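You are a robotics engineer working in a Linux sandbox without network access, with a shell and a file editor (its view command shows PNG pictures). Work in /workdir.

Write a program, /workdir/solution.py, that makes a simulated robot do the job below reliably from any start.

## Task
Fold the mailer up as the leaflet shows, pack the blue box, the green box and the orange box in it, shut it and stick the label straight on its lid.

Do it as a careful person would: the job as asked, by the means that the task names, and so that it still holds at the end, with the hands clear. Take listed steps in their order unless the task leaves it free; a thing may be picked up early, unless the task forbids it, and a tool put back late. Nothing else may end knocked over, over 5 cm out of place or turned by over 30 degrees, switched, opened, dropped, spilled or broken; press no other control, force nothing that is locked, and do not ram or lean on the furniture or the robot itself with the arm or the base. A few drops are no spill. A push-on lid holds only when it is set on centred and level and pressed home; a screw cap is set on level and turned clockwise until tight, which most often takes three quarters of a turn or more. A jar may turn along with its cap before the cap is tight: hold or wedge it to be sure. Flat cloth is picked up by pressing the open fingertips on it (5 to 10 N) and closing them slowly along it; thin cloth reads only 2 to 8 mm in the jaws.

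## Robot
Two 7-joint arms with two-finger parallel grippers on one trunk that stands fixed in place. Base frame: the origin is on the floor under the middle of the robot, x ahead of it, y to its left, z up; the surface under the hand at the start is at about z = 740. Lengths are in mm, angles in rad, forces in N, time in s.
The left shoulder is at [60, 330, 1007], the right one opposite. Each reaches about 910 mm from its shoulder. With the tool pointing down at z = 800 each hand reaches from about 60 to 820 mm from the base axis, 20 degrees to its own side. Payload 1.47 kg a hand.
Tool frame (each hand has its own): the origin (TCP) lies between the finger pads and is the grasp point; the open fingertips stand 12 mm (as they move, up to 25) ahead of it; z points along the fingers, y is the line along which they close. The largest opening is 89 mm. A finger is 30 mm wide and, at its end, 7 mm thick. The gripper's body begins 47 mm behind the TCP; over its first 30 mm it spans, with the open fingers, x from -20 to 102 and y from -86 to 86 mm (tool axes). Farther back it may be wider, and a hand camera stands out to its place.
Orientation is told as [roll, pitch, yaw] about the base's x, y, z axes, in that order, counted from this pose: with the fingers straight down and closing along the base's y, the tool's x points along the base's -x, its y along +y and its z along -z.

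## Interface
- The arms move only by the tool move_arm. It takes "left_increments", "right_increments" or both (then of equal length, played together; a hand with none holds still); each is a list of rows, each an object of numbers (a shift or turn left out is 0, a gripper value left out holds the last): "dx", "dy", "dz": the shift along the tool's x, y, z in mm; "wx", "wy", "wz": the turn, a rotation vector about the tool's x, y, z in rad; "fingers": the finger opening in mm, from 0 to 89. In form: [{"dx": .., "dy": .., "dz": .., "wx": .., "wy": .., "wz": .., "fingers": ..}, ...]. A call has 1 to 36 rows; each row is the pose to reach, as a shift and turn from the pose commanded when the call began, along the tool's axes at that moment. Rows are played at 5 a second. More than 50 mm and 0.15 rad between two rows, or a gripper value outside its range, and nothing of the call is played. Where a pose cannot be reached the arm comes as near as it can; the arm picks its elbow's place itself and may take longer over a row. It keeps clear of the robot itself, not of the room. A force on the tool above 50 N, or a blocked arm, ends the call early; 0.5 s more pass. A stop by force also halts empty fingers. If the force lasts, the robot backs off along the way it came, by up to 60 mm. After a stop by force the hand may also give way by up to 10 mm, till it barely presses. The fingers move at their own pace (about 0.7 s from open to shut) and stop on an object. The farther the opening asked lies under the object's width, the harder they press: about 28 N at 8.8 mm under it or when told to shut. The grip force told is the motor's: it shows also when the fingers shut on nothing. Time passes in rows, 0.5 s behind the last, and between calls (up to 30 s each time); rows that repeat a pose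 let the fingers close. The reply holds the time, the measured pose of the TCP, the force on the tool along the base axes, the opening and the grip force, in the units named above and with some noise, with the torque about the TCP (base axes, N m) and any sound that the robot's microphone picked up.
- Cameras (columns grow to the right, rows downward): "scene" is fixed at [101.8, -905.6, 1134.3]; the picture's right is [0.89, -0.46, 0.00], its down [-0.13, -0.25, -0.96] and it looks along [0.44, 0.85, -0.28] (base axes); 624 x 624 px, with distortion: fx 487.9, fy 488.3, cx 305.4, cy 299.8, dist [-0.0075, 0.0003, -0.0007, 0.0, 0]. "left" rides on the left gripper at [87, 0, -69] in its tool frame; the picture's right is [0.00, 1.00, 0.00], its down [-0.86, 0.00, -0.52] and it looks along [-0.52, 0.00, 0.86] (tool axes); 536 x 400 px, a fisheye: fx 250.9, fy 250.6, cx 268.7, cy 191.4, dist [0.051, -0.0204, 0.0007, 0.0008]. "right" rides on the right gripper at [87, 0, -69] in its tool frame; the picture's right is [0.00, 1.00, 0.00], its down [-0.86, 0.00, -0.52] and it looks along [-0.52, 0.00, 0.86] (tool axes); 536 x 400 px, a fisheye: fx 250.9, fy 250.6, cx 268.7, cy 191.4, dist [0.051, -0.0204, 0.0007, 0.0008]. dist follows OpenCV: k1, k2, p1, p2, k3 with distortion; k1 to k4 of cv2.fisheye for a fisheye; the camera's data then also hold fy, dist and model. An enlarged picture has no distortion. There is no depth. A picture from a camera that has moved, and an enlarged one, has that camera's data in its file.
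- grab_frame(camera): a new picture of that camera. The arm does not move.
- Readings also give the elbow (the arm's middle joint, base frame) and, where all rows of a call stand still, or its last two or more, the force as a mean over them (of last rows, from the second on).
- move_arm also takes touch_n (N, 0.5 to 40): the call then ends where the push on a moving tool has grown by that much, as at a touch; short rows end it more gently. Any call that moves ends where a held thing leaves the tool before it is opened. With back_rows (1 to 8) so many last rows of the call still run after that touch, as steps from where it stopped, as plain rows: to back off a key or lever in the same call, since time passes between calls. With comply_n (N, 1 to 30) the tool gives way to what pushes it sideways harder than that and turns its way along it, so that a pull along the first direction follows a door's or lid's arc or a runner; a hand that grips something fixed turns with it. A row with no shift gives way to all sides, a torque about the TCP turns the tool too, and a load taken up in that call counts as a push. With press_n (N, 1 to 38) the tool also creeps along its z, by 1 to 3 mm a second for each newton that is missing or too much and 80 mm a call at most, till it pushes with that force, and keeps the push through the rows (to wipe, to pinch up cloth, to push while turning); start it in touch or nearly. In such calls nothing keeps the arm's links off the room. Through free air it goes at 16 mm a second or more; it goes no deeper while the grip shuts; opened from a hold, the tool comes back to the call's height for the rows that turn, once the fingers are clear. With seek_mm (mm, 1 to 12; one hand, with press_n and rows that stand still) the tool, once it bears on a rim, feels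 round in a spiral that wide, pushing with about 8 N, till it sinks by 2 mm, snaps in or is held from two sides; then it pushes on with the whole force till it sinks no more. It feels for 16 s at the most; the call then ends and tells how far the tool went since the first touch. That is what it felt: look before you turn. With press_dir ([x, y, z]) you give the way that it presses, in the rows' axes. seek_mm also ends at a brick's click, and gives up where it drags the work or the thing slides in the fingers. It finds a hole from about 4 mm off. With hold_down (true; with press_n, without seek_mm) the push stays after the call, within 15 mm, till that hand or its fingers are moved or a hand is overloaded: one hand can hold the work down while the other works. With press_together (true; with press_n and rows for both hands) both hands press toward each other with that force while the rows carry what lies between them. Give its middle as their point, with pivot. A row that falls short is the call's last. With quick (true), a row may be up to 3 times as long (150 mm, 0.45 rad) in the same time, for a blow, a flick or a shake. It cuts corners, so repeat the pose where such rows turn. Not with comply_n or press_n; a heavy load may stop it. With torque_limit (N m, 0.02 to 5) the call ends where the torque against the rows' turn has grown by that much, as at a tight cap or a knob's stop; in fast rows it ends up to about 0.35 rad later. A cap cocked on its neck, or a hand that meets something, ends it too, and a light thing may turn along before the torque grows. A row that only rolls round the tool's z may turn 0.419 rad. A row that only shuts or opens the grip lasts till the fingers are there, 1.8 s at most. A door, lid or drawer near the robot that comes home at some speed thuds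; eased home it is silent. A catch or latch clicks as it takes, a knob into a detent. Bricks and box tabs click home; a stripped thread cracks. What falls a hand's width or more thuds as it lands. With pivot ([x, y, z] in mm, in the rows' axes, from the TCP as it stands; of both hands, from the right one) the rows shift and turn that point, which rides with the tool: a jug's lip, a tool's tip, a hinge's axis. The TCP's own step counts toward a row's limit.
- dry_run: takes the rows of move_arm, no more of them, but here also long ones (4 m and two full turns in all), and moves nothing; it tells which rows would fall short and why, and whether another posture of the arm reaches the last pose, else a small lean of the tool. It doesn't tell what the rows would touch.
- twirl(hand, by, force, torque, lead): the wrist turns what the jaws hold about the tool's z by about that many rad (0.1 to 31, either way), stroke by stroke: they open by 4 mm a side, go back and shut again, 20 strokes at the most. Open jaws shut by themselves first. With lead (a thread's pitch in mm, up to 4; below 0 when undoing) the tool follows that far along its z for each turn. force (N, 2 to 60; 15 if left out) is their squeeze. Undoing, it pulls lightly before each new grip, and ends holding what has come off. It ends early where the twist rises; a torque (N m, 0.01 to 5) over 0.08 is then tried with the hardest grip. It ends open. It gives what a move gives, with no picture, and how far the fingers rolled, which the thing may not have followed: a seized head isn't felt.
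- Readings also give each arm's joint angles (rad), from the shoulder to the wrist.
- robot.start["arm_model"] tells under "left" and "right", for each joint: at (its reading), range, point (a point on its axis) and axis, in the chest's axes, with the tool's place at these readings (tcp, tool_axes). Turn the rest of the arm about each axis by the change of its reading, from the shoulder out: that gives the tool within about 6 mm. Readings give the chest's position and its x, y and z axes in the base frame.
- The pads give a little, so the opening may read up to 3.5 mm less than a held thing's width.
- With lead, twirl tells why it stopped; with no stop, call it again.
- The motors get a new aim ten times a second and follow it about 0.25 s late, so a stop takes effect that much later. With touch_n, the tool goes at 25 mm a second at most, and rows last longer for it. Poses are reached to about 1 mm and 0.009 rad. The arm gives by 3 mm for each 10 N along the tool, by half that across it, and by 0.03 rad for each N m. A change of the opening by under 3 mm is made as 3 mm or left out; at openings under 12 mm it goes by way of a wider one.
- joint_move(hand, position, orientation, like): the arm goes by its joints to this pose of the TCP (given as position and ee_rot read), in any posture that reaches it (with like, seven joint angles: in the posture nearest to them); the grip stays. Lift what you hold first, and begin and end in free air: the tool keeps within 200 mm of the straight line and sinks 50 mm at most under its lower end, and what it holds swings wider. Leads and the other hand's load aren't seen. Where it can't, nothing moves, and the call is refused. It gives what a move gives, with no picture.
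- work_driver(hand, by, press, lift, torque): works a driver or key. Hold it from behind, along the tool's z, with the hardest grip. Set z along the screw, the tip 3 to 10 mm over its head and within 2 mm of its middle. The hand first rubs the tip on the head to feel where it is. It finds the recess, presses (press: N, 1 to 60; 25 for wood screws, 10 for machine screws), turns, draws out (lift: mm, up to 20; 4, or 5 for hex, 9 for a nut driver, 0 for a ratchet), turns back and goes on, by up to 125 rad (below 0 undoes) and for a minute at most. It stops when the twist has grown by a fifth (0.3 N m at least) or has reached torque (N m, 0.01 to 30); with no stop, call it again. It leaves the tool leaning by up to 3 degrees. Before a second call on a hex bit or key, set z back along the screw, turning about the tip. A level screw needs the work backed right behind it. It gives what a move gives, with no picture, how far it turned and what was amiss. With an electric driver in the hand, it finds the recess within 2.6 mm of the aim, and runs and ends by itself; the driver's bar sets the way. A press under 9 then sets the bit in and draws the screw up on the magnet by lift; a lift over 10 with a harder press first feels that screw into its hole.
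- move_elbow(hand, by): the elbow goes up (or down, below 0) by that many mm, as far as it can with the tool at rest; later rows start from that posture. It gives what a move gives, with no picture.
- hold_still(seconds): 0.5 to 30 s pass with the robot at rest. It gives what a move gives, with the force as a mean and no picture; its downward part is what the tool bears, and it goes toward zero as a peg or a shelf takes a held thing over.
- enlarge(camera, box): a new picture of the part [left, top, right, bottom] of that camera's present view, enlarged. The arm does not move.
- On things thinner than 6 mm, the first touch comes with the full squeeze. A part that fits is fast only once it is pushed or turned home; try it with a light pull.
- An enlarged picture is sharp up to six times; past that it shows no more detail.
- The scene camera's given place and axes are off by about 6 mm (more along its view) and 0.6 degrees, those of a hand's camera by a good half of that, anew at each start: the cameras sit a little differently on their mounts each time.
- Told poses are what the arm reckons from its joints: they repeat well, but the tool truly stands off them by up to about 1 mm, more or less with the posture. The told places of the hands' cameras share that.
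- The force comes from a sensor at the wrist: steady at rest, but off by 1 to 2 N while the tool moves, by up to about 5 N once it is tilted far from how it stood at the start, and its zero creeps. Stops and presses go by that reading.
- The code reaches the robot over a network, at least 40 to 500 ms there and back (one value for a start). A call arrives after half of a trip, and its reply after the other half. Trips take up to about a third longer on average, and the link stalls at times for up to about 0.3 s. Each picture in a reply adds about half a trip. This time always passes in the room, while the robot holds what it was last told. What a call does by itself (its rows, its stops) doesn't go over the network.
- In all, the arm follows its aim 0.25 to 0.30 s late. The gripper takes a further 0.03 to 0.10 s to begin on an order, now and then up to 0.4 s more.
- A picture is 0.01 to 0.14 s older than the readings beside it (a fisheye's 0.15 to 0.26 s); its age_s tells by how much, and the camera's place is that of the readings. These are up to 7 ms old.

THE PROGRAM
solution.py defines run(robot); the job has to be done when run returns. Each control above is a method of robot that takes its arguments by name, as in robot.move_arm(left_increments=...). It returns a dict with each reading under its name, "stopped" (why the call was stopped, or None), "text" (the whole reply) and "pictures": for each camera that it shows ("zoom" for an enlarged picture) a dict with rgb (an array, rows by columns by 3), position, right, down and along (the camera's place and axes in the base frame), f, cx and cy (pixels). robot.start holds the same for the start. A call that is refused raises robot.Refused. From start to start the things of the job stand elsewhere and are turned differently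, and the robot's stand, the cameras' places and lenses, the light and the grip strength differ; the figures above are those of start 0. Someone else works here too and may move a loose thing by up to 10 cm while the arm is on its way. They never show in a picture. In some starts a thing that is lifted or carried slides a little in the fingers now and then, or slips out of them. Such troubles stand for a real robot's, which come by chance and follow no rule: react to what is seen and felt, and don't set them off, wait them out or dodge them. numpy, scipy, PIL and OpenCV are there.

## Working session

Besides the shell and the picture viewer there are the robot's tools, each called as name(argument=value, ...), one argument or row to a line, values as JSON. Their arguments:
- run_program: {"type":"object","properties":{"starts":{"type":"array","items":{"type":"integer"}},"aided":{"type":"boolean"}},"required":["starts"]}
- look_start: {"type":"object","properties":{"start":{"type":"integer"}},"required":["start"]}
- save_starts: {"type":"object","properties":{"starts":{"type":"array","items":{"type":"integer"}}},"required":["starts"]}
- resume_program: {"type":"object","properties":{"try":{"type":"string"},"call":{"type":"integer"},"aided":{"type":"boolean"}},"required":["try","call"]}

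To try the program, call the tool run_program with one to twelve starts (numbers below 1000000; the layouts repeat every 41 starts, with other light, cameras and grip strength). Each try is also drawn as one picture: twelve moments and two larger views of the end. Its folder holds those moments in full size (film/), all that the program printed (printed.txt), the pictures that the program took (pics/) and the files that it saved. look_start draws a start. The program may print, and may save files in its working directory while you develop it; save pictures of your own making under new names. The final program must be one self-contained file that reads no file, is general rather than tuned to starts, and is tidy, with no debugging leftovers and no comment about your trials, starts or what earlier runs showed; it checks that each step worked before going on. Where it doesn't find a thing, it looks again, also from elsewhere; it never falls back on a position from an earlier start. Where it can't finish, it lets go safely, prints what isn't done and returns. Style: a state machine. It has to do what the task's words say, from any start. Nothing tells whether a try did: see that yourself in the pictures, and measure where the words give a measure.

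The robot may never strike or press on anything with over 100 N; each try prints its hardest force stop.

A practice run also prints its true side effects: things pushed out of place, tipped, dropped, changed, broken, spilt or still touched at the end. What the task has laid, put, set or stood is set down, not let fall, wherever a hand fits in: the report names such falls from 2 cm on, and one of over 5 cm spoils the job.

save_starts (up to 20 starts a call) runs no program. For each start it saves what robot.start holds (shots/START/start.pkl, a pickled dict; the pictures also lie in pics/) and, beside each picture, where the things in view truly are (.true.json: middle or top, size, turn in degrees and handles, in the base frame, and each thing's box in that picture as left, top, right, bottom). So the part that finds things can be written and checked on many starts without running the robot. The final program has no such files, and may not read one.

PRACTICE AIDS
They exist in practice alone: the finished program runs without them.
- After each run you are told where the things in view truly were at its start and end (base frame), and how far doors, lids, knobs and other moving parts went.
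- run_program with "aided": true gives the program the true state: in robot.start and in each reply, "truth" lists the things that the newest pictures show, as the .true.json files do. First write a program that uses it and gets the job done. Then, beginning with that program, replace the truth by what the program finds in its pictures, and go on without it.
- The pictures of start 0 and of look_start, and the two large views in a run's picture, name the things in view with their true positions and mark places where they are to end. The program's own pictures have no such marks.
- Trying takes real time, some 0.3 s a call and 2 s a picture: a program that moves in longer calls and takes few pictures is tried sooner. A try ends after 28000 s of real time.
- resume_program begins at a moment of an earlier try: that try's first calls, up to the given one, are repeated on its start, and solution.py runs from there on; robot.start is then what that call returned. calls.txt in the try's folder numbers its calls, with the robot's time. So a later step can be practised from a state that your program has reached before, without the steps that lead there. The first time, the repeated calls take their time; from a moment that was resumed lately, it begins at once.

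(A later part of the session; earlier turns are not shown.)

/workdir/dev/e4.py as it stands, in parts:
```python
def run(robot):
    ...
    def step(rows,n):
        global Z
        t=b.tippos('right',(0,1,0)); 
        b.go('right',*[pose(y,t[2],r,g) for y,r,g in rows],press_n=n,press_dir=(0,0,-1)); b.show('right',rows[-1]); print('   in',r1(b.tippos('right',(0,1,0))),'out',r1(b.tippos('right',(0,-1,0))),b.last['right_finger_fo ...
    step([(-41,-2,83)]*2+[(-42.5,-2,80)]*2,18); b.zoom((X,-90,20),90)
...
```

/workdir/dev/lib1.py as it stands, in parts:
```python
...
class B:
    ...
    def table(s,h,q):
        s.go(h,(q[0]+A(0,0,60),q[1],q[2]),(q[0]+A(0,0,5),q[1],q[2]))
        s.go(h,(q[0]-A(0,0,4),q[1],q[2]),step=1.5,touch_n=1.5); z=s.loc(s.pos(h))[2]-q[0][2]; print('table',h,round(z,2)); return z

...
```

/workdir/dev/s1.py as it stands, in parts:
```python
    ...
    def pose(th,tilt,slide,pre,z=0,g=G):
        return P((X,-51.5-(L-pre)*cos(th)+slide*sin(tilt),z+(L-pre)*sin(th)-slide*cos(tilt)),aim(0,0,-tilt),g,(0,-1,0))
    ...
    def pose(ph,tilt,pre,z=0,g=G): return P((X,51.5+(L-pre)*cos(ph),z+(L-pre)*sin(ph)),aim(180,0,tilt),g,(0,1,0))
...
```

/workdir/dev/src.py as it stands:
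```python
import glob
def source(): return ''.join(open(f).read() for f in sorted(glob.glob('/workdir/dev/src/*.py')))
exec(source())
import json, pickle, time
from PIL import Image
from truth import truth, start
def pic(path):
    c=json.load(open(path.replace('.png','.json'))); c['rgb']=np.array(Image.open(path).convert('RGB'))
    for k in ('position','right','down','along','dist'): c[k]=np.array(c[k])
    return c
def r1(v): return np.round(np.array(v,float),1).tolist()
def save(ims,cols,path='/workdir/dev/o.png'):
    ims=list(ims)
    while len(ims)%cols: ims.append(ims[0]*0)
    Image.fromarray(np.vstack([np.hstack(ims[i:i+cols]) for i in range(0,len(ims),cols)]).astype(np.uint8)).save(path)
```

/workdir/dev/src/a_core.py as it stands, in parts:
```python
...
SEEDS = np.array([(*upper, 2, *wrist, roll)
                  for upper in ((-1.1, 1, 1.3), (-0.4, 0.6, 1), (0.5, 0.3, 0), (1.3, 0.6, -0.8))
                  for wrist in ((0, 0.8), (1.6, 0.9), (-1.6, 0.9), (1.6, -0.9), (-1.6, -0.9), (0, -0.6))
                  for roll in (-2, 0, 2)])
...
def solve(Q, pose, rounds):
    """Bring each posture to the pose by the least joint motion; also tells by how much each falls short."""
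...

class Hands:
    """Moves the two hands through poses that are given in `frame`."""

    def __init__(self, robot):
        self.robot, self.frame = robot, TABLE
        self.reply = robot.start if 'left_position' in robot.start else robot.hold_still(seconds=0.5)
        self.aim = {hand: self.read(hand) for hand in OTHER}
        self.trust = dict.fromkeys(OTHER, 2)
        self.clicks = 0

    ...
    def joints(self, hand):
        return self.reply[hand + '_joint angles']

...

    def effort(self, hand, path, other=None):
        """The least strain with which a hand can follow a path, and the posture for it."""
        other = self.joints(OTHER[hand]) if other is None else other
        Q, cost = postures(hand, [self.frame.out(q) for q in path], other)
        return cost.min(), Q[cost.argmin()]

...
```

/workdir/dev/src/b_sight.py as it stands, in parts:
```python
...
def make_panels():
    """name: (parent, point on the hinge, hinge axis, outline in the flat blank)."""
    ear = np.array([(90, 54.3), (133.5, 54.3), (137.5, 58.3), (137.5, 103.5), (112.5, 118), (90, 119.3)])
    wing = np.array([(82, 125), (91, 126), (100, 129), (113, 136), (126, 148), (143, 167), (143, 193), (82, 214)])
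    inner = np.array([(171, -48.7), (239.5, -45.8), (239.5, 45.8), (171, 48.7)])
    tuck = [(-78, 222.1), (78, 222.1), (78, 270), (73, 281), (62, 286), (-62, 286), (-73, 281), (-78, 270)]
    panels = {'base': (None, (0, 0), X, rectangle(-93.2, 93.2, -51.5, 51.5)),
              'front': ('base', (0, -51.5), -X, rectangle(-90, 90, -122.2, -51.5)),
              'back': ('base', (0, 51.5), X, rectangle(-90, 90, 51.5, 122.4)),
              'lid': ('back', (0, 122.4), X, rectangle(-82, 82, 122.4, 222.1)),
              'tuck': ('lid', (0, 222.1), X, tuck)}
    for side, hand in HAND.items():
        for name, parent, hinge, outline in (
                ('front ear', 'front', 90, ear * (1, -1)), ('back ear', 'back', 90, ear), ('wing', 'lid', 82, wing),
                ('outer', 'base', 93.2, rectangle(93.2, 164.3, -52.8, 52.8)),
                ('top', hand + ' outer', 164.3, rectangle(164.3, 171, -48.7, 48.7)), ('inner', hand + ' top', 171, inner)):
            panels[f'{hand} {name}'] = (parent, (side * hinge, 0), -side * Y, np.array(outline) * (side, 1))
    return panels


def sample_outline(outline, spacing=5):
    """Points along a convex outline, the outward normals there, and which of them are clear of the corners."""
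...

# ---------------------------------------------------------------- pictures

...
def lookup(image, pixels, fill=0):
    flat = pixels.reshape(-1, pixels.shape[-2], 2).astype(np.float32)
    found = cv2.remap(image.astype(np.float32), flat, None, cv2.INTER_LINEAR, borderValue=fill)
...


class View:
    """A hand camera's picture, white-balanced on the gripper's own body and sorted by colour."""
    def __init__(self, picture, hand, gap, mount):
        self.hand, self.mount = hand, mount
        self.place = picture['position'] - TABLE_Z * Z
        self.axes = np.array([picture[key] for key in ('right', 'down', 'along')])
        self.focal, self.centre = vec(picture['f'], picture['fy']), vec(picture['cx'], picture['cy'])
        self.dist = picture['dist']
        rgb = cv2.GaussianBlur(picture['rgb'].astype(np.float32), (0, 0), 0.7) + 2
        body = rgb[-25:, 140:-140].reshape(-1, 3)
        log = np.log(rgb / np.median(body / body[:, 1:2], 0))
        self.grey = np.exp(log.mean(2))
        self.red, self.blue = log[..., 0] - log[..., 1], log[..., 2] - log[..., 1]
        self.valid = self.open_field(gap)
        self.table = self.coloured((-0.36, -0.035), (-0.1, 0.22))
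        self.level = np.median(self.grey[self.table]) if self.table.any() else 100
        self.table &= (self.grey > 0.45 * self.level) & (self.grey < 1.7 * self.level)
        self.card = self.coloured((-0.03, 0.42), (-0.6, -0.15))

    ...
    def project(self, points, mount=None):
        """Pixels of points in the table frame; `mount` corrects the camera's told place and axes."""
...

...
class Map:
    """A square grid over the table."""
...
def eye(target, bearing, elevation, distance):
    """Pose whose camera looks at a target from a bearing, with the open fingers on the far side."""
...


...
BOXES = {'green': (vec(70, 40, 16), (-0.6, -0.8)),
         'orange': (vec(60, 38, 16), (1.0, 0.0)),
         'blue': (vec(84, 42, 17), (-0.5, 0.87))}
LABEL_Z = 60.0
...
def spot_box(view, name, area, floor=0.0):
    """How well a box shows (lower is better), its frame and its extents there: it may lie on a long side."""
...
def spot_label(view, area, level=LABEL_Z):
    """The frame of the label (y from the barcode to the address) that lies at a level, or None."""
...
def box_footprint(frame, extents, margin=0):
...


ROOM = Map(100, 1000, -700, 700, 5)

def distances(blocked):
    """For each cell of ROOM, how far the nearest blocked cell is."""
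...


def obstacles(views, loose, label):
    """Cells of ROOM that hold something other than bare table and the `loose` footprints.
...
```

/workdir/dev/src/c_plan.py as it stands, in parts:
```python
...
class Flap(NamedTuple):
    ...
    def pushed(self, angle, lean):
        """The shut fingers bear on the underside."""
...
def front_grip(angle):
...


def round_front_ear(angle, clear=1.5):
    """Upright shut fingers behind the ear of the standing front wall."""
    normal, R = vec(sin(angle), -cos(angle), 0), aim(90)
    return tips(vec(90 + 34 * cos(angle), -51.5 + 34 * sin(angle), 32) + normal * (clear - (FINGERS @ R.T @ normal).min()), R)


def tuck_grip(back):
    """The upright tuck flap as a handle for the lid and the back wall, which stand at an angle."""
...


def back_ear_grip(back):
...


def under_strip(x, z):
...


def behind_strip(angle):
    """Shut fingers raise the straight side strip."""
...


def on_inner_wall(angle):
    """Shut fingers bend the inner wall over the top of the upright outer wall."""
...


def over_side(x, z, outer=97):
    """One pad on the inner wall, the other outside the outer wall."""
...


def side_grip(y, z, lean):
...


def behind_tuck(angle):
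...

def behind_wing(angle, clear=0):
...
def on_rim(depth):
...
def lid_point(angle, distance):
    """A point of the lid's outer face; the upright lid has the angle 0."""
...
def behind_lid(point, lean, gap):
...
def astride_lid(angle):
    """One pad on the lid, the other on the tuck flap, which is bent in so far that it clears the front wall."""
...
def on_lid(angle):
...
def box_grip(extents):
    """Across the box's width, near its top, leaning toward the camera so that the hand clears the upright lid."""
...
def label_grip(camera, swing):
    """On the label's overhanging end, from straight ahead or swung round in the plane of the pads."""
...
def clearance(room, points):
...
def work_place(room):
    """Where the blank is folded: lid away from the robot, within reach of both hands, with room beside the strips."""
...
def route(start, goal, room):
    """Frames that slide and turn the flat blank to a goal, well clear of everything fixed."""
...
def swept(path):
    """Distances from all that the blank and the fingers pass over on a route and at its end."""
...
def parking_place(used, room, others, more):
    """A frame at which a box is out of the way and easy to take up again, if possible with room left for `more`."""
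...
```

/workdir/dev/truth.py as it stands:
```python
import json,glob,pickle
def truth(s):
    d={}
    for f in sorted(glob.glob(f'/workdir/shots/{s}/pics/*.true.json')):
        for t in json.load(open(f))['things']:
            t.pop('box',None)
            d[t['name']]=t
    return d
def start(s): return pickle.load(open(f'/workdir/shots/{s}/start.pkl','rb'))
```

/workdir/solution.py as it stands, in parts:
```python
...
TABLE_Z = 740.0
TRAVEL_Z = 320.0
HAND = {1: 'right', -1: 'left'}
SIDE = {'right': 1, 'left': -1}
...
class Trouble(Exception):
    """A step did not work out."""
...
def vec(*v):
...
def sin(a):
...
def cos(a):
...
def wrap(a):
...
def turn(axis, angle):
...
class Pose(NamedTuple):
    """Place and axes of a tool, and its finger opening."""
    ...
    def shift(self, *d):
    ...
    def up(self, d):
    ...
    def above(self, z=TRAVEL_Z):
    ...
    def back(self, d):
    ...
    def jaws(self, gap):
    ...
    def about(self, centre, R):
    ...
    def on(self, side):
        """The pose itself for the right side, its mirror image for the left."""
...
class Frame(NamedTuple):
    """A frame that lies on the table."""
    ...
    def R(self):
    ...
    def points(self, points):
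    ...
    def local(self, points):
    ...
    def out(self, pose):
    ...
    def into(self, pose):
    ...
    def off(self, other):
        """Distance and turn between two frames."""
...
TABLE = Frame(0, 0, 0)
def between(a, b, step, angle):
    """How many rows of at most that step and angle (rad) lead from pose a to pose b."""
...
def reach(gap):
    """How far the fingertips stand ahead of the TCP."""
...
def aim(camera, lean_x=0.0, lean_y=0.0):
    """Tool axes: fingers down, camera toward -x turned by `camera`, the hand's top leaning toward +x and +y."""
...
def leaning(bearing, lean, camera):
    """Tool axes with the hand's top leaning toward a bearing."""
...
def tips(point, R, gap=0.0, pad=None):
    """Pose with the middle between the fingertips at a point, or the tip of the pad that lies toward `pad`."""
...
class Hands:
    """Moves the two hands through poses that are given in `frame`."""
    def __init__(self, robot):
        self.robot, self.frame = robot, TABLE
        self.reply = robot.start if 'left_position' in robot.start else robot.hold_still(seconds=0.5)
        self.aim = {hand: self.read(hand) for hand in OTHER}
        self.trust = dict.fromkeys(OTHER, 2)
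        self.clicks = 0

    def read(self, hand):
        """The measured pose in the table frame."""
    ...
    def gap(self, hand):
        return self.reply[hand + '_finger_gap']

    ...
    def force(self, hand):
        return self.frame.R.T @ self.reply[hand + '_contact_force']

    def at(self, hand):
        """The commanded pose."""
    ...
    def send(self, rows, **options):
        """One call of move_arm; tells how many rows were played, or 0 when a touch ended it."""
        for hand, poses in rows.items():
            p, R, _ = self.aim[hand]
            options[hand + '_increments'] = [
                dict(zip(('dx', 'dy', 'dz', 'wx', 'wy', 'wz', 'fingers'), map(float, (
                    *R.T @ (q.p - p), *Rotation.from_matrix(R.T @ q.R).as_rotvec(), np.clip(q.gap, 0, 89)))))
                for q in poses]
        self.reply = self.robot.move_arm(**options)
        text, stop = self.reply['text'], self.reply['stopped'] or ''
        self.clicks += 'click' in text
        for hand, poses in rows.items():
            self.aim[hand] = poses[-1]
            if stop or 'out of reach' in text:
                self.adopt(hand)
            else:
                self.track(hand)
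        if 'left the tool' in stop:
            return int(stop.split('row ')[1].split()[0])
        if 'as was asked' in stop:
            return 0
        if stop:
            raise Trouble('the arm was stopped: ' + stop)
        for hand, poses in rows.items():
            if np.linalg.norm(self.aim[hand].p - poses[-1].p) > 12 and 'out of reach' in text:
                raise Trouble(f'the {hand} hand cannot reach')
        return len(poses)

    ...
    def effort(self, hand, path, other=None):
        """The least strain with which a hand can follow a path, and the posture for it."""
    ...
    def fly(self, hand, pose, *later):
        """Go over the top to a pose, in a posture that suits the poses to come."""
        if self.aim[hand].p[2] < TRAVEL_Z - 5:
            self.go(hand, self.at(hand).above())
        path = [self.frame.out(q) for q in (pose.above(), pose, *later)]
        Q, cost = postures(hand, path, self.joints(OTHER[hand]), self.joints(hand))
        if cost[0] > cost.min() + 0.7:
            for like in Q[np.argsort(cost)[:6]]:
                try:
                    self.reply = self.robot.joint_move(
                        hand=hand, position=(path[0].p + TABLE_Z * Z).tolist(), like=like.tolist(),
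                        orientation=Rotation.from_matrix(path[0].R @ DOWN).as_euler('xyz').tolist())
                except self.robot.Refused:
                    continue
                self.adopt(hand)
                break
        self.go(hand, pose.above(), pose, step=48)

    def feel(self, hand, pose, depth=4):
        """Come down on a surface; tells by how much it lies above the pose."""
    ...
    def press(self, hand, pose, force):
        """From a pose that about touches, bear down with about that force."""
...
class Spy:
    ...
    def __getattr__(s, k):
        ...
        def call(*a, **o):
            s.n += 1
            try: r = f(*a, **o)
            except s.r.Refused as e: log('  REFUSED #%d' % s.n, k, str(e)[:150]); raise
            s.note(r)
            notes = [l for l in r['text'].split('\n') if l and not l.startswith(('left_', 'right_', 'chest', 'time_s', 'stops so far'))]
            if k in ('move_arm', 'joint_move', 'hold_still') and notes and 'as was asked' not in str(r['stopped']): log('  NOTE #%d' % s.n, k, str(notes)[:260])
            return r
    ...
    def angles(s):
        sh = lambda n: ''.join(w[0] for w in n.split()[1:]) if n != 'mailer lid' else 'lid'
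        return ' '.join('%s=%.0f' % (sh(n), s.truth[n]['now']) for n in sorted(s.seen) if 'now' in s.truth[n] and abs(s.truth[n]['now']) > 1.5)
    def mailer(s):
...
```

```bash
cd /workdir/dev; cat > src/d_job.py <<'E'


# ---------------------------------------------------------------- the job

SLOTS = {'green': 46, 'orange': -46, 'blue': 0}
LABEL_SPOT = Frame(20, 0, 0)
LID_Z = 72.0


class Job:
    """What is known about the things on the table, and the steps that work on them."""

    def __init__(self, robot):
        self.robot, self.hands = robot, Hands(robot)
        self.mounts = {hand: np.zeros(6) for hand in OTHER}
        self.mailer = self.label = self.room = self.goal = None
        self.angles, self.boxes, self.packed = {}, {}, []
        self.carrier = None

    # ------------------------------------------------------------ looking

    def view(self, hand):
        self.hands.go(hand, *[self.hands.at(hand)] * 2)
        picture = self.robot.grab_frame(camera=hand)['pictures'][hand]
        return View(picture, hand, self.hands.gap(hand), self.mounts[hand])

    def look(self, hand, target, bearing, elevation=60, distance=400):
        """A picture of a place on the table, from a bearing that counts from the robot toward the hand's side."""
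        self.hands.fly(hand, self.hands.frame.into(eye(target, 180 + SIDE[hand] * bearing, elevation, distance)))
        return self.view(hand)

    def measure(self, views, free=()):
        """Update the mailer's place and the `free` angles; tells whether the pictures show it well enough."""
        score, rough = spot_mailer(views, self.angles, self.mailer)
        frame, angles, support = fit_mailer(views, rough, self.angles, free)
        if score < 0.45 or support < 35:
            return False
        self.mailer = self.hands.frame = frame
        self.angles = angles
        return True

    def locate(self, hand, free=(), alone=True):
        """Find the mailer where it now is; the hands' poses count in its frame from here on."""
        if alone:
            self.retire(OTHER[hand])
        views = []
        for bearing in (70, 30, 110):
            target = self.mailer.points((0, 20, 30))
            views.append(self.look(hand, np.minimum(target, (540, 400, 30)), bearing))
            if self.measure(views, free):
                return views[-1]
        raise Trouble('the mailer does not show')

    def confirm(self, hand):
        """A last look from where the hand is, in case the mailer was moved."""
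        before = self.mailer
        if self.measure([self.view(hand)]) and np.any(np.array(before.off(self.mailer)) > (8, 4)):
            raise Trouble('the mailer has moved')

    def find_box(self, name, views, area=Map(200, 850, -500, 650, 2)):
        error, *found = min((spot_box(view, name, area) for view in views), key=lambda spot: spot[0])
        if error < 2.6:
            self.boxes[name] = found
        return error < 2.6

    def seek_box(self, name):
        """Look for a box round its last place, then all over the table."""
        last = [self.boxes[name][0].origin] if name in self.boxes else []
        for target in (*last, *[vec(x, y, 0) for y in (300, 60, -200) for x in (560, 380)]):
            hand = 'left' if target[1] > -60 else 'right'
            self.retire(OTHER[hand])
            if self.find_box(name, [self.look(hand, np.minimum(target, (640, 460, 0)), 0, 75, 380)]):
                return
        raise Trouble(f'the {name} box does not show')

    def find_label(self, views, area=Map(200, 850, -600, 300, 2)):
        for view in views:
            label = spot_label(view, area)
            if label:
                self.label = label
                return True
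        return False

    def seek_label(self):
        """Look for the label round its last place, then all over the table."""
        last = [self.label.origin] if self.label else []
        for target in (*last, *[vec(x, y, 0) for y in (-400, -200, 0) for x in (560, 360)]):
            for bearing, elevation in ((0, 80), (-60, 65)):
                if self.find_label([self.look('right', target + LABEL_Z * Z, bearing, elevation, 320)]):
                    return
        raise Trouble('the label does not show')

    # ------------------------------------------------------------ small moves

    def retire(self, hand):
        rest = Pose(vec(340, -450 * SIDE[hand], TRAVEL_Z + 20), aim(0), 89)
        if np.linalg.norm(self.hands.aim[hand].p - rest.p) > 10:
            self.hands.fly(hand, self.hands.frame.into(rest))

    def easiest(self, options):
        """Of options (hand, path, ...), the one that its arm follows best, or None if all are out of reach."""
        cost, best = min(((self.hands.effort(*option[:2])[0], i) for i, option in enumerate(options)))
        return options[best] if cost < 8 else None

    def pinch(self, hand, least, most, what):
        if not least < self.hands.grip(hand, 0) < most:
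            raise Trouble(f'the fingers have missed the {what}')

    def take(self, hand, pose, opening, thickness, what, *later):
        """Come in along the fingers and grip card."""
        self.hands.fly(hand, pose.jaws(opening).back(80), pose, *later)
        self.hands.go(hand, pose.jaws(opening))
        self.pinch(hand, thickness - 2, thickness + 3, what)

    def release(self, hand, opening, distance=70):
        self.hands.grip(hand, opening)
        self.hands.go(hand, self.hands.at(hand).back(distance))

    def let_go(self):
        """Set down what is carried, open the fingers and lift both hands clear."""
        hands = self.hands
        for hand in OTHER:
            try:
                if hand == self.carrier:
                    hands.go(hand, hands.at(hand).up(8 - hands.at(hand).p[2]), step=5, touch_n=4)
                if hands.at(hand).p[2] < 250:
                    self.release(hand, min(hands.gap(hand) + 20, 89), 40)
                hands.go(hand, hands.at(hand).above())
            except Trouble:
                continue
        self.carrier = None

    # ------------------------------------------------------------ making room

    def survey(self):
        """Find all things, correct the cameras' mounts on the blank's outline and map the free table."""
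        for mount in self.mounts.values():
            mount[:] = 0
        views = [self.view(hand) for hand in OTHER]
        for side, hand in HAND.items():
            self.retire(OTHER[hand])
            views.append(self.look(hand, vec(380, -200 * side, 0), 0, 88, 440))
            centre = np.minimum(spot_mailer(views, {})[1].points(PIVOT), (500, 300, 0))
            views += [self.look(hand, centre, bearing, 70, 430) for bearing in (-60, 90)]
        score, rough = spot_mailer(views, {})
        self.mailer = fit_mailer(views, rough, {}, calibrate=True)[0]
        singles = [fit_mailer([view], self.mailer, {}) for view in views[2:]]
        if score < 0.6 or sum(support > 60 and self.mailer.off(frame)[0] < 3 for frame, _, support in singles) < 5:
            raise Trouble('the pictures do not agree on the blank')
        for name in BOXES:
            if not self.find_box(name, views):
                self.seek_box(name)
        if not self.find_label(views[1:5]):
            self.retire('left')
            self.seek_label()
        loose = [self.mailer.points(shape) for shape in BLANK] + [box_footprint(*box) for box in self.boxes.values()]
        self.room = distances(obstacles(views, loose, self.label))
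        self.goal = work_place(self.room)

    def clear(self):
        """Put aside the boxes that lie where the blank has to go."""
        used = swept(route(self.mailer, self.goal, self.room))
        blocking = [name for name, box in self.boxes.items() if clearance(used, box_outline(*box)).min() < 9]
        if not blocking:
            return None
        name = max(blocking, key=lambda name: self.boxes[name][0].x)
        others = [box for other, box in self.boxes.items() if other != name]
        place = parking_place(used, self.room, others, len(blocking) - 1)
        self.hands.frame = TABLE
        self.carry(name, place, 30)
        self.boxes[name][0] = place
        return 'again'

    def carry(self, name, place, height, tilt=0):
        """Take a box up and set it down at a frame, after lifting it by that height and tilting it about its length."""
        hands = self.hands

        def grips():
            frame, extents = self.boxes[name]
            return [hands.frame.into(frame._replace(yaw=frame.yaw + flip).out(box_grip(extents))) for flip in (0, 180)]

        def way(grip):
            extents = self.boxes[name][1]
            down = place.out(box_grip(extents).about(vec(0, 0, 0), turn(X, tilt)).up(extents[1] / 2 * abs(sin(tilt))))
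            return [grip, grip.up(height), down.up(height), down]

        for _ in range(4):
            options = [(hand, [grip.above(), *way(grip)]) for hand in OTHER for grip in grips()]
            best = self.easiest(options)
            if not best:
                raise Trouble(f'the {name} box is out of reach')
            hand, path = best
            self.retire(OTHER[hand])
            hands.fly(hand, path[1].up(130).jaws(89), *path[1:])
            x, y, _ = self.boxes[name][0]
            if not self.find_box(name, [self.view(hand)], Map(x - 170, x + 170, y - 170, y + 170, 1.5)):
                self.seek_box(name)
                continue
            grip = min(grips(), key=lambda grip: between(grip, path[1], 1, 0.01))
            if between(grip, path[1], 25, 0.4) == 1:
                break
        else:
            raise Trouble(f'the {name} box does not stay in view')
        width = self.boxes[name][1][1]
        hands.go(hand, grip.up(40).jaws(width + 16))
        hands.go(hand, grip.jaws(width + 16), step=10)
        if not width - 3.7 < hands.grip(hand, grip.gap) < width + 3:
            raise Trouble(f'the fingers have missed the {name} box')
        self.carrier = hand
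        *_, over, down = way(grip)
        for poses in ([grip.up(height)], [over]):
            hands.go(hand, *poses, step=25, angle=0.1)
            if hands.reply[hand + '_finger_force'] < 4:
                self.carrier = None
                raise Trouble(f'the {name} box has slipped from the fingers')
        hands.go(hand, down.up(22), down.up(22))
        hands.go(hand, down.up(-4), step=3, touch_n=2.5)
        self.carrier = None
        hands.grip(hand, width + 7)
        hands.go(hand, hands.at(hand).back(40), hands.at(hand).back(40).above(130))
        return hand

    # ------------------------------------------------------------ folding

    def plan_fold(self, name, sides):
        """The easiest way to fold a flat flap: who works and who holds where. None if it is out of reach."""
        fold, ways = FOLDS[name], []
        flap = fold.flap
        for holder, side, (bearing, camera) in itertools.product(OTHER, sides, fold.holds):
            hold = tips(vec(*fold.held_at, 3), leaning(bearing, 25, camera)).on(side)
            cost, posture = self.hands.effort(holder, [hold.above(), hold])
            for lean in fold.leans if cost < 8 else ():
                path = [pose.on(side) for pose in (
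                    flap.hooked(0, 3.5, -6).above(), flap.hooked(0, 3.5, -6), flap.hooked(58, min(lean, 14), 6),
                    flap.pushed(flap.lowest, lean).shift(*10 * flap.out), flap.pushed(fold.bend, lean))]
                total = cost + self.hands.effort(OTHER[holder], path, posture)[0] - lean / 30
                ways.append((total, len(ways), holder, hold, side, lean, path))
        return min(ways)[2:] if ways and min(ways)[0] < 8 else None

    def fold(self, name, panel, way):
        """Hold the blank down, lift a flap's edge with one pad, then bend the flap over with shut fingers."""
        holder, hold, side, lean, path = way
        hands, worker, fold = self.hands, OTHER[holder], FOLDS[name]
        flap = fold.flap

        def go(*poses, **options):
            hands.go(worker, *[pose.on(side) for pose in poses], **options)

        self.retire(worker)
        hands.fly(holder, hold.up(25))
        hands.press(holder, hold, 26)
        hands.fly(worker, path[1].up(190), *path[1:])
        self.confirm(worker)
        level = np.clip(hands.feel(worker, path[1]), -2.5, 2.5) - 0.5

        def hooked(angle, bite):
            return flap.hooked(angle, np.interp(angle, (0, 58), (3.5, min(lean, 14))), bite).up(level)

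        go(*[hooked(0, bite) for bite in (-6, -2, 2, 1 + fold.bite / 2, fold.bite, fold.bite)],
           *[hooked(angle, np.interp(angle, (24, 60), (fold.bite, min(fold.bite - 1, 6))))
             for angle in (*range(3, 25, 3), *range(30, 58, 6), 58)], step=8)
        start = flap.pushed(flap.lowest, lean).shift(*10 * flap.out)
        go(hooked(48, 3), hooked(38, -10), hooked(38, -12).up(22), *[start.up(45)] * 3, start)
        go(*[flap.pushed(angle, lean) for angle in np.arange(flap.lowest, fold.bend, 8)],
           *[flap.pushed(fold.bend, lean)] * (2 + 5 * fold.dwell), step=12)
        go(*[flap.pushed(angle, lean) for angle in np.linspace(fold.bend, fold.rest - 8, 6)],
           flap.pushed(fold.rest - 8, lean).shift(*8 * flap.out).up(60))
        hands.go(worker, path[1].up(190))
        bare = self.view(worker)
        hands.go(holder, hold.up(15), hold.up(100))
        place = hands.frame.points(vec(*flap.hinge, 0) * (side, 1, 1) + flap.out * (side, 1, 1) * (flap.length - 12))
        if lookup(bare.card, bare.project(place + np.mgrid[-6:7:3, -6:7:3, 0:1].reshape(3, -1).T)).mean() > 0.7:
            raise Trouble(f'the {panel} flap still lies flat')
        self.angles[panel] = fold.rest

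    def fold_ends(self):
        """Fold up the front wall and the tuck flap, and use the first as a handle to bring the blank to its work place."""
        self.locate('left')
        in_place = np.all(np.array(self.mailer.off(self.goal)) < (14, 5))
        if self.angles and not in_place:
            self.haul(min(self.angles))
            return 'again'
        for name in ('front', 'tuck'):
            way = name not in self.angles and self.plan_fold(name, (1, -1))
            if way:
                self.fold(name, name, way)
                return None if len(self.angles) == 2 and in_place else 'again'
        if len(self.angles) < 2:
            raise Trouble('the blank is out of reach')
        return None

    def grab_flap(self, hand, name, side, *later):
        """Catch a half-raised flap between the fingers and hold it upright."""
        flap = FOLDS[name].flap
        slant = 0.7 * (flap.length - 25) * cos(self.angles[name]) * flap.out
        ways = [flap.handle.shift(*slant * k).up(-4 * k).jaws(gap).on(side) for k, gap in ((1, 66), (1, 50), (0.5, 30), (0, 12))]
        self.hands.fly(hand, ways[0].up(150), ways[0], *later)
        self.confirm(hand)
        self.hands.go(hand, *ways)
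        self.pinch(hand, 1, 6, name + ' flap')

    def haul(self, name):
        """Slide the blank along its route by an upright flap, as far as one grip will do."""
        path, handle = route(self.mailer, self.goal, self.room), FOLDS[name].flap.handle.up(1.5)
        for count in (len(path), len(path) * 2 // 3 + 1, len(path) // 3 + 1):
            best = self.easiest([(hand, [self.mailer.into(frame.out(handle.on(side))) for frame in path[:count]], side)
                                 for hand in OTHER for side in (1, -1)])
            if best:
                break
        else:
            raise Trouble('no hand can slide the blank')
        hand, poses, side = best
        self.retire(OTHER[hand])
        self.grab_flap(hand, name, side, *poses)
        self.hands.go(hand, *poses, step=14, angle=0.06)
        self.mailer = path[count - 1]
        self.release(hand, 60)

    def fold_back_ear(self, side):
        self.locate(HAND[side])
        way = self.plan_fold('back ear', (side,))
        if not way:
            raise Trouble('the ear is out of reach')
        self.fold('back ear', HAND[side] + ' back ear', way)

    def hold_front(self, side, angle):
        self.take(HAND[side], front_grip(83).on(side), 40, 3, 'front wall')
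        self.hands.go(HAND[side], front_grip(angle).up(-2.5).on(side))

    def fold_front_ear(self, side):
        """One hand holds the front wall, a finger of the other sweeps its ear round."""
        hands, worker = self.hands, HAND[side]
        self.locate(worker)
        self.retire(worker)
        self.hold_front(-side, 86)
        start, *sweep = [pose.on(side) for pose in (round_front_ear(0, 20), *map(round_front_ear, range(0, 166, 15)))]
        hands.fly(worker, start.up(110), start, *sweep)
        hands.go(worker, start, *sweep, *sweep[-1:] * 10, step=7)
        hands.go(worker, *[round_front_ear(angle, 3).on(side) for angle in range(150, 60, -15)],
                 round_front_ear(70, 5).up(90).on(side))
        self.angles[worker + ' front ear'] = 90
        hands.go(OTHER[worker], front_grip(83).on(-side))
        self.release(OTHER[worker], 30)

    def raise_back(self):
        """Raise the back wall by the tuck flap, then take it over by its left ear. The left hand keeps it upright."""
        hands = self.hands
        self.locate('left')
        self.retire('left')
        self.hold_front(1, 91)
        if self.angles.get('back', 0) < 20:
            arc = [tuck_grip(angle).on(-1) for angle in np.linspace(0, 90, 23)]
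            self.grab_flap('left', 'tuck', -1, *arc)
            bent = [arc[-1].about(TUCK_HINGE, turn(X, -angle)) for angle in range(0, 36, 5)]
            hands.go('left', *arc, *bent, *bent[-1:] * 20, *bent[::-1], *arc[:11:-1])
            self.angles.update(back=40, tuck=10)
            hands.grip('left', 30)
            hands.go('left', hands.at('left').shift(0, -10, 45))
        self.locate('left', ('back', 'lid', 'tuck'), alone=False)
        arc = [back_ear_grip(angle).on(-1) for angle in np.linspace(self.angles['back'], 91, 12)]
        self.take('left', arc[0], 36, 3, 'back ear', arc[-1])
        hands.go('left', *arc, arc[-1].up(-1))
        self.angles.update(back=90, lid=0)
        hands.go('right', front_grip(86))
        self.release('right', 24, 45)
        self.roll_side(1)

    def roll_side(self, side):
        """Roll a side strip over the ears and press its tab home, while the other hand holds the far side."""
        hands, worker, holder = self.hands, HAND[side], HAND[-side]
        held, clicks = hands.at(holder), hands.clicks

        def go(*poses, **options):
            hands.go(worker, *[pose.on(side) for pose in poses], **options)

        def tilt(*angles):
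            return [held.about(vec(-93.2 * side, 0, 0), turn(Y, -side * angle)) for angle in angles]

        hands.fly(worker, *[pose.on(side) for pose in (
            under_strip(255, 28), behind_strip(50), behind_strip(80), on_inner_wall(85), over_side(84, 14))])
        hands.go(holder, *tilt(3, 6, 9, 11, 11))
        go(under_strip(229, 26), step=8)
        hands.go(holder, *tilt(8, 5, 2, 0), held.up(-2))
        go(*map(behind_strip, range(20, 81, 4)), *map(on_inner_wall, (*range(0, 86, 10), 85)))
        x, _, z = on_inner_wall(85).back(-reach(0)).p
        go(*[over_side(x, z, x + gap) for gap in (10, 20, 30, 40, 50, 60, 60)], *[over_side(x, z, x + 60) for z in (78, 72, 66)],
           *[over_side(*point) for point in ((42, 58), (45, 50), (50, 42), (55, 36), (60, 32), (65, 30), (70, 28))],
           *[over_side(x, 28, 96) for x in (75, 80, 84, 85, 85)], side_grip(16, 27, 26))
        self.angles.update({worker + ' outer': 90, worker + ' top': 90, worker + ' inner': 90})
        self.pinch(worker, 7, 13, 'side wall')
        hands.grip(worker, 14)
        for z in range(24, 11, -2):
            go(side_grip(16, z, 26).jaws(14))
            if hands.force(worker)[2] > (15 if hands.clicks > clicks else 34):
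                break
        go(side_grip(16, 40, 26).jaws(14))
        self.release(holder, 30)
        self.release(worker, 26)
        if hands.clicks == clicks:
            raise Trouble(f'the {worker} tab has not clicked home')

    def fold_left_side(self):
        self.locate('left')
        self.retire('left')
        self.take('right', side_grip(16, 34, 26), 28, 9, 'side wall')
        self.hands.go('right', side_grip(16, 32, 26))
        self.roll_side(-1)

    # ------------------------------------------------------------ packing and shutting

    def slide_tray(self):
        """Bring the tray to where the hands can lean toward the robot."""
        self.locate('left')
        places = [Frame(460, y, -90) for y in range(30, 81, 10)]
        goal = max(places, key=lambda place: min(clearance(self.room, place.points((93, 0, 0)))[0], 110) - place.y / 200)
        grip = side_grip(0, 50, 20).on(-1)
        end = self.mailer.into(goal.out(grip.up(1)))
        self.take('left', grip, 30, 9, 'side wall', end)
        self.hands.go('left', grip.up(1), end, step=12, angle=0.05)
        self.mailer = goal
        self.release('left', 26)

    def pack(self, name):
        self.locate('left')
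        self.carry(name, Frame(SLOTS[name], 0, 90), 95, np.sign(SLOTS[name]) * -15)
        self.packed.append(name)

    def hold_side(self, side):
        self.locate(HAND[-side])
        self.retire(HAND[-side])
        grip = side_grip(-10, 53, 35).on(side)
        self.take(HAND[side], grip, 30, 9, 'side wall')
        self.hands.go(HAND[side], grip.up(-5))

    def fold_tuck(self):
        """Bend the tuck flap in only so far that it still springs against the front wall and holds the lid shut."""
        self.hold_side(-1)
        start, sweep = behind_tuck(0).shift(0, 14, 0), [behind_tuck(angle) for angle in range(6, 119, 8)]
        self.hands.fly('right', start.up(40), *sweep)
        self.hands.go('right', start, *sweep, *sweep[-1:] * 3, *sweep[:3:-1], behind_tuck(40).up(60))
        self.angles['tuck'] = 55
        self.retire('right')
        self.fold_wing(1, held=True)

    def fold_wing(self, side, held=False):
        hands, worker = self.hands, HAND[side]
        if not held:
            self.hold_side(-side)
        start, sweep = behind_wing(0, 12), [behind_wing(angle).on(side) for angle in range(0, 171, 10)]
        hands.fly(worker, start.shift(90, 0, 60).on(side), *sweep[::4])
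        hands.go(worker, start.shift(40, 0, 0).on(side), start.on(side), *sweep, *[behind_wing(170, -6).on(side)] * 12)
        away = behind_wing(80, 10).back(60)
        hands.go(worker, *sweep[:7:-1], away.on(side), away.shift(60, 0, 80).on(side))
        self.angles[worker + ' wing'] = 92
        hands.go(OTHER[worker], hands.at(OTHER[worker]).up(5))
        self.release(OTHER[worker], 26)

    def shut(self):
        """Lead lid and tuck flap down between two pads while the other hand bears on the rim, then press the lid home."""
        hands = self.hands
        self.locate('left')
        self.retire('left')
        hands.fly('right', on_rim(0).back(70), on_rim(0))
        hands.go('right', on_rim(-20), on_rim(-4))
        hands.go('right', on_rim(8), step=3)
        down = [behind_lid(vec(0, 55, z), 8, gap) for z, gap in (*[(z, 36) for z in range(225, 169, -5)], (165, 38), (160, 39))]
        lead = [astride_lid(angle) for angle in (*range(0, 51, 5), 53, 56, 59, 62)]
        follow = [behind_lid(lid_point(angle, 65), -lean, gap) for angle, lean, gap in (
            (62, 28, 55), (62, 20, 70), (66, 17, 70), (70, 15, 70), (75, 13, 70), (80, 12, 70), (84, 12, 70))]
        hands.fly('left', *[pose.on(-1) for pose in (down[0], lead[0], lead[-1], follow[-1])])
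        hands.go('left', *[pose.on(-1) for pose in (*down, *lead, *follow, follow[-1].up(40))])
        self.angles.update(lid=90, tuck=90)
        hands.go('right', on_rim(-30), on_rim(-30).back(60))
        hands.grip('left', 0)
        hands.go('left', *[pose.on(-1) for pose in (
            on_lid(80).up(15), *map(on_lid, (80, 84, 88, 92)), *[on_lid(92).up(-4)] * 25, on_lid(92).up(80))])

    # ------------------------------------------------------------ the label

    def stick_label(self):
        """Take the label by its free end, lay its far end on the lid, press that down and wipe the rest on."""
        hands = self.hands
        self.locate('left')
        self.retire('left')
        self.seek_label()
        lay = [(0, 6, 86), (0, 6, 42), (0, 6, 36), (0, 4, 30), (0, 2, 24), (0, 1, 19)]

        def way(grip):
            taken = [grip.back(55).up(-8), grip.back(25).up(-4), grip, grip.shift(0, -2, 16), grip.shift(0, -6, 46), grip.shift(0, -24, 100)]
            return ([hands.frame.into(self.label.out(pose)) for pose in taken]
                    + [LABEL_SPOT.out(grip.shift(*step)) for step in lay])

        options = []
        for hand, camera, swing in itertools.product(OTHER, (0, 180), (0, 30, -30, 55, -55)):
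            path = way(label_grip(camera, swing))
            wrist = np.array([path[0].back(distance).p for distance in range(0, 260, 20)])
            if np.maximum(abs(wrist[:, :2]) - (95, 55), 0).max(1).min() > 65:
                options.append((hand, [path[0].above(), *path], abs(swing) / 40))
        costs = [hands.effort(hand, path)[0] + dislike for hand, path, dislike in options]
        hand, (_, *path), _ = options[int(np.argmin(costs))]
        helper = OTHER[hand]
        self.retire(helper)
        hands.fly(hand, path[0].jaws(16).up(25), *path)
        hands.go(hand, *[pose.jaws(16) for pose in path[:3]], step=12)
        self.pinch(hand, 0.15, 3, 'label')
        self.carrier = hand
        hands.go(hand, *path[3:6], step=5)
        hands.go(hand, *path[6:8], step=20, angle=0.1)
        hands.go(hand, *path[8:], step=3)

        def dab(y, z):
            return LABEL_SPOT.out(tips(vec(0, y, z), aim(0, -10, 5)).on(SIDE[hand]))

        hands.fly(helper, dab(18, LID_Z + 30), dab(-28, LID_Z))
        hands.go(helper, dab(18, LID_Z + 4), dab(18, LID_Z - 3), step=3)
        self.carrier = None
        hands.grip(hand, 10)
        last = path[-1].jaws(10)
        hands.go(hand, last.shift(0, -9, 2), last.shift(0, -25, 5), step=3)
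        hands.go(hand, last.shift(0, -55, 27), last.shift(0, -55, 120))
        hands.go(helper, dab(-28, LID_Z - 4), dab(30, LID_Z - 3), dab(30, LID_Z + 40), step=5)
        for hand in OTHER:
            self.retire(hand)


# ---------------------------------------------------------------- the state machine

STATES = {
    'survey the table': (Job.survey,),
    'make room': (Job.clear,),
    'fold the front wall and the tuck flap': (Job.fold_ends,),
    'fold the right back ear': (Job.fold_back_ear, 1),
    'fold the left back ear': (Job.fold_back_ear, -1),
    'fold the right front ear': (Job.fold_front_ear, 1),
    'fold the left front ear': (Job.fold_front_ear, -1),
    'raise the back wall and lock the right side': (Job.raise_back,),
    'lock the left side': (Job.fold_left_side,),
    'slide the tray out': (Job.slide_tray,),
    'pack the green box': (Job.pack, 'green'),
    'pack the orange box': (Job.pack, 'orange'),
    'pack the blue box': (Job.pack, 'blue'),
    'fold in the tuck flap and the right wing': (Job.fold_tuck,),
    'fold in the left wing': (Job.fold_wing, -1),
    'shut the lid': (Job.shut,),
    'stick the label on': (Job.stick_label,),
}


def work(job, state):
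    """Run the states from this one on. A step returns None when it is done, 'again', or the state to go back to."""
    order = list(STATES)
    visits, failures = dict.fromkeys(order, 0), dict.fromkeys(order, 0)
    while state:
        step, *arguments = STATES[state]
        visits[state] += 1
        try:
            outcome = step(job, *arguments)
        except Trouble as trouble:
            print(f'Trying to {state}: {trouble}.')
            job.let_go()
            failures[state] += 1
            outcome = 'again'
        if outcome is None:
            state = dict(zip(order, order[1:])).get(state)
        elif failures[state] > 3 or visits[state] > 12:
            print('Not done: ' + ', '.join(order[order.index(state):]) + '.')
            return
        elif outcome != 'again':
            state = outcome


def run(robot):
    work(Job(robot), next(iter(STATES)))
E
python - <<'E'
p='src/b_sight.py'; s=open(p).read()
s=s.replace('''ROOM = Map(''','''def box_outline(frame, extents):
    return sample_outline(box_footprint(frame, extents)[:, :2])[0]


ROOM = Map(''')
open(p,'w').write(s)
E
cat > dbg.py <<'E'


# ---- debugging wrapper (not part of the final program)
import builtins, time as _time, traceback, pickle
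_log = open('log.txt', 'w'); _tr = open('trace.txt', 'w')
def log(*a): builtins.print(*a, file=_log, flush=True); builtins.print('##', *a, file=_tr, flush=True)
def print(*a): log('PRINT', *a); builtins.print(*a)
def r1(v): return np.round(np.array(v, float), 1).tolist()
def r0(v): return np.round(np.array(v, float)).astype(int).tolist()
class Spy:
    def __init__(s, robot, n=0): s.r = robot; s.n = n; s.truth = {}; s.seen = []; s.t = 0; s.job = None; s.peak = 0; s.scene = (robot.start.get('pictures') or {}).get('scene'); s.note(robot.start)
    def note(s, r):
        s.t = r.get('time_s', s.t)
        if r.get('truth'):
            s.seen = [t['name'] for t in r['truth']]; s.truth.update({t['name']: t for t in r['truth']})
    def __getattr__(s, k):
        f = getattr(s.r, k)
        if k in ('start', 'Refused'): return f
        def call(*a, **o):
            s.n += 1
            try: r = f(*a, **o)
            except s.r.Refused as e: log('  REFUSED #%d' % s.n, k, str(e)[:150]); raise
            s.note(r)
            if k in ('move_arm', 'joint_move', 'hold_still'):
                notes = [l for l in r['text'].split('\n') if l and not l.startswith(('left_', 'right_', 'chest', 'time_s', 'stops so far')) and 'allow a turn' not in l]
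                F = s.job.hands.frame if s.job else TABLE; w = [fr.name + ':%d' % fr.lineno for fr in traceback.extract_stack() if fr.name in dir(Job)][-1:]
                builtins.print('#%d t%.0f' % (s.n, s.t), k[0], *w, *['%s%s p%s F%s g%.1f/%.0f' % (h[0], '*' if h + '_increments' in o or o.get('hand') == h else '', r1(F.local(np.array(r[h + '_position']) - TABLE_Z * Z)), r0(F.R.T @ r[h + '_contact_force']), r[h + '_finger_gap'], r[h + '_finger_force']) for h in ('left', 'right')], *notes, file=_tr, flush=True)
                s.peak = max(s.peak, *[np.linalg.norm(r[h + '_contact_force']) for h in OTHER])
                if notes and 'as was asked' not in str(r['stopped']) and 'left the tool' not in str(r['stopped']): log('  NOTE #%d' % s.n, k, *w, str(notes)[:200])
            return r
        return call
    def angles(s):
        sh = lambda n: ''.join(w[0] for w in n.split()[1:]) if n != 'mailer lid' else 'lid'
        return ' '.join('%s=%.0f' % (sh(n), s.truth[n]['now']) for n in sorted(s.seen) if 'now' in s.truth[n] and abs(s.truth[n]['now']) > 2.5)
    def frame(s, n='mailer'):
        m = s.truth.get(n); return Frame(*m['centre'][:2], m['yaw']) if n in s.seen else None
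    def zoom(s, p, half=170):
        if s.scene is None: s.scene = s.grab_frame(camera='scene')['pictures']['scene']
        c = s.scene; d = p + TABLE_Z * Z - c['position']; z = d @ c['along']; u = vec(d @ c['right'], d @ c['down']) * c['f'] / z + (c['cx'], c['cy'])
        h = min(300, half * c['f'] / z); u = np.clip(u, h, 623 - h)
        s.enlarge(camera='scene', box=[int(u[0] - h), int(u[1] - h), int(u[0] + h), int(u[1] + h)])
_spot, _fit, _last = spot_mailer, fit_mailer, {}
def spot_mailer(*a, **o): r = _spot(*a, **o); _last['score'] = r[0]; return r
def fit_mailer(*a, **o): r = _fit(*a, **o); _last['n'] = r[2]; return r
_measure = Job.measure
def measure(job, views, free=(), **o):
    ok = _measure(job, views, free, **o); s = job.robot; t = s.frame()
    builtins.print('## look #%d' % s.n, ok, '%.2f' % _last['score'], _last['n'], 'err', t and r1([*t.local(job.mailer.origin)[:2], wrap(job.mailer.yaw - t.yaw)]), {k: round(job.angles.get(k, 0)) for k in free} or '', s.angles(), file=_tr, flush=True)
    if not ok or free or (t and (t.off(job.mailer)[0] > 2.5 or t.off(job.mailer)[1] > 1.6)): log('  look #%d' % s.n, ok, '%.2f' % _last['score'], _last['n'], t and r1([*t.local(job.mailer.origin)[:2], wrap(job.mailer.yaw - t.yaw)]), {k: round(job.angles.get(k, 0)) for k in free} or '', s.angles() if free else '')
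    return ok
Job.measure = measure
STOP = None; ZOOM = True
class Halt(Exception): pass
def _wrap(name, f):
    def g(job, *a):
        s = job.robot; s.peak = 0
        if name == STOP: raise Halt()
        pickle.dump((name, {k: v for k, v in job.__dict__.items() if k not in ('robot', 'hands')}, job.hands.aim, job.hands.frame), open('state%03d.pkl' % s.n, 'wb'), fix_imports=False) if 0 else open('state%03d.txt' % s.n, 'w').write(repr((name, dump(job))))
        n0 = s.n
        try: return f(job, *a)
        finally:
            if ZOOM and job.mailer and f not in (Job.survey, Job.clear): s.zoom(job.mailer.points((0, 40, 50)), 220)
            log('%s #%d-%d t%.0f F%.0f' % (name[-22:], n0, s.n, s.t, s.peak), s.angles(), r0(s.frame() or job.mailer or 0))
    return g
def dump(job):
    import zlib, base64
    L = lambda f: f and [float(v) for v in f]
    return dict(mounts={h: m.tolist() for h, m in job.mounts.items()}, mailer=L(job.mailer), label=L(job.label), goal=L(job.goal), angles={k: float(v) for k, v in job.angles.items()},
                boxes={k: (L(f), e.tolist()) for k, (f, e) in job.boxes.items()}, packed=job.packed,
                room=None if job.room is None else base64.b64encode(zlib.compress(np.packbits(job.room == 0).tobytes())).decode(), gaps={h: float(job.hands.aim[h].gap) for h in OTHER})
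def restore(job, d):
    import zlib, base64
    for h in OTHER: job.mounts[h][:] = d['mounts'][h]; job.hands.aim[h] = job.hands.aim[h].jaws(d['gaps'][h])
    for k in ('mailer', 'label', 'goal'): setattr(job, k, d[k] and Frame(*d[k]))
    job.angles, job.packed = d['angles'], d['packed']; job.boxes = {k: [Frame(*f), np.array(e)] for k, (f, e) in d['boxes'].items()}
    sh = ROOM.grid.shape[:2]
    if d['room']: job.room = distances(np.unpackbits(np.frombuffer(zlib.decompress(base64.b64decode(d['room'])), np.uint8))[:sh[0] * sh[1]].reshape(sh))
RESUME = None
def run(robot):
    for k, (f, *a) in list(STATES.items()): STATES[k] = (_wrap(k, f), *a)
    spy = Spy(robot, RESUME[0] if RESUME else 0); job = spy.job = Job(spy); state = next(iter(STATES))
    if RESUME: state = RESUME[1]; restore(job, RESUME[2])
    try: work(job, state)
    except Halt: pass
    except Exception: log(traceback.format_exc()[-900:])
    log('END t%.0f #%d' % (spy.t, spy.n), {n.split()[0]: r0([*spy.frame().local(vec(*spy.truth[n]['centre']) - TABLE_Z * Z), wrap(spy.truth[n]['yaw'] - spy.frame().yaw)]) for n in spy.seen if n.endswith(' box') or n == 'label'} if spy.frame() else '')
E
cat > mk.sh <<'E'
#!/bin/bash
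# mk.sh [STOP state|-] [run call]   builds solution.py with the debug wrapper
cd /workdir; cat dev/src/*.py dev/dbg.py > solution.py
[ -n "$1" ] && [ "$1" != - ] && echo "STOP = [k for k in STATES if '$1' in k][0]" >> solution.py
[ -n "$2" ] && echo "RESUME = ($3, *$(cat runs/$2/state$(printf %03d $3).txt))" >> solution.py
[ -f dev/extra.py ] && cat dev/extra.py >> solution.py
python -m pyflakes solution.py 2>/dev/null | grep -v redefinition | head; python -c "exec(open('/workdir/solution.py').read().replace(\"open('log.txt', 'w')\",'0').replace(\"open('trace.txt', 'w')\",'0'))"
E
chmod +x mk.sh; ./mk.sh; cat last.sh
```

```text
#!/bin/bash
d=$(ls -d /workdir/runs/* | sort -V | tail -1); echo $d; cat $d/log.txt | cut -c1-${1:-220}
```

```bash
cd /workdir/dev; python - <<'E'
p='src/a_core.py'; s=open(p).read()
s=s.replace('''class Hands:
''','''REST = Pose(vec(340, -450, TRAVEL_Z + 20), aim(0), 89)
RESTING = solve(SEEDS[-17:-16], REST, 30)[0][0]


class Hands:
''')
s=s.replace('''    def effort(self, hand, path, other=None):
        """The least strain with which a hand can follow a path, and the posture for it."""
        other = self.joints(OTHER[hand]) if other is None else other
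''','''    def effort(self, hand, path, other=RESTING):
        """The least strain with which a hand can follow a path, and the posture for it."""
''')
open(p,'w').write(s)
p='src/d_job.py'; s=open(p).read()
s=s.replace("rest = Pose(vec(340, -450 * SIDE[hand], TRAVEL_Z + 20), aim(0), 89)","rest = REST._replace(p=REST.p * (1, SIDE[hand], 1))")
s=s.replace('''    def carry(self, name, place, height, tilt=0):
        """Take a box up and set it down at a frame, after lifting it by that height and tilting it about its length."""''','''    def carry(self, name, place, height, tilt=0, detour=0):
        """Lift a box by that height and set it down at a frame, tilted about its length, coming in from its side."""''')
s=s.replace("return [grip, grip.up(height), down.up(height), down]","return [grip, grip.up(height), down.shift(np.sign(grip.p[0]) * detour, 0, height), down.up(height), down]")
s=s.replace('''        *_, over, down = way(grip)
        for poses in ([grip.up(height)], [over]):''','''        _, lifted, *over, down = way(grip)
        for poses in ([lifted], over):''')
s=s.replace("self.carry(name, Frame(SLOTS[name], 0, 90), 95, np.sign(SLOTS[name]) * -15)","self.carry(name, Frame(SLOTS[name], 0, 90), 95, np.sign(SLOTS[name]) * -15, 270)")
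s=s.replace("self.angles.update(back=90, lid=0)","self.angles.update(front=89, back=90, lid=0)")
open(p,'w').write(s)
E
python -c "
from src import *
print(RESTING, solve(RESTING[None],REST,1)[1])"; ./mk.sh
```

```text
[ 1.17953226 -1.22851283 -0.74489126  2.15777366 -0.76662396  1.97219757
 -2.62211879] [1.4848662e-13]
```

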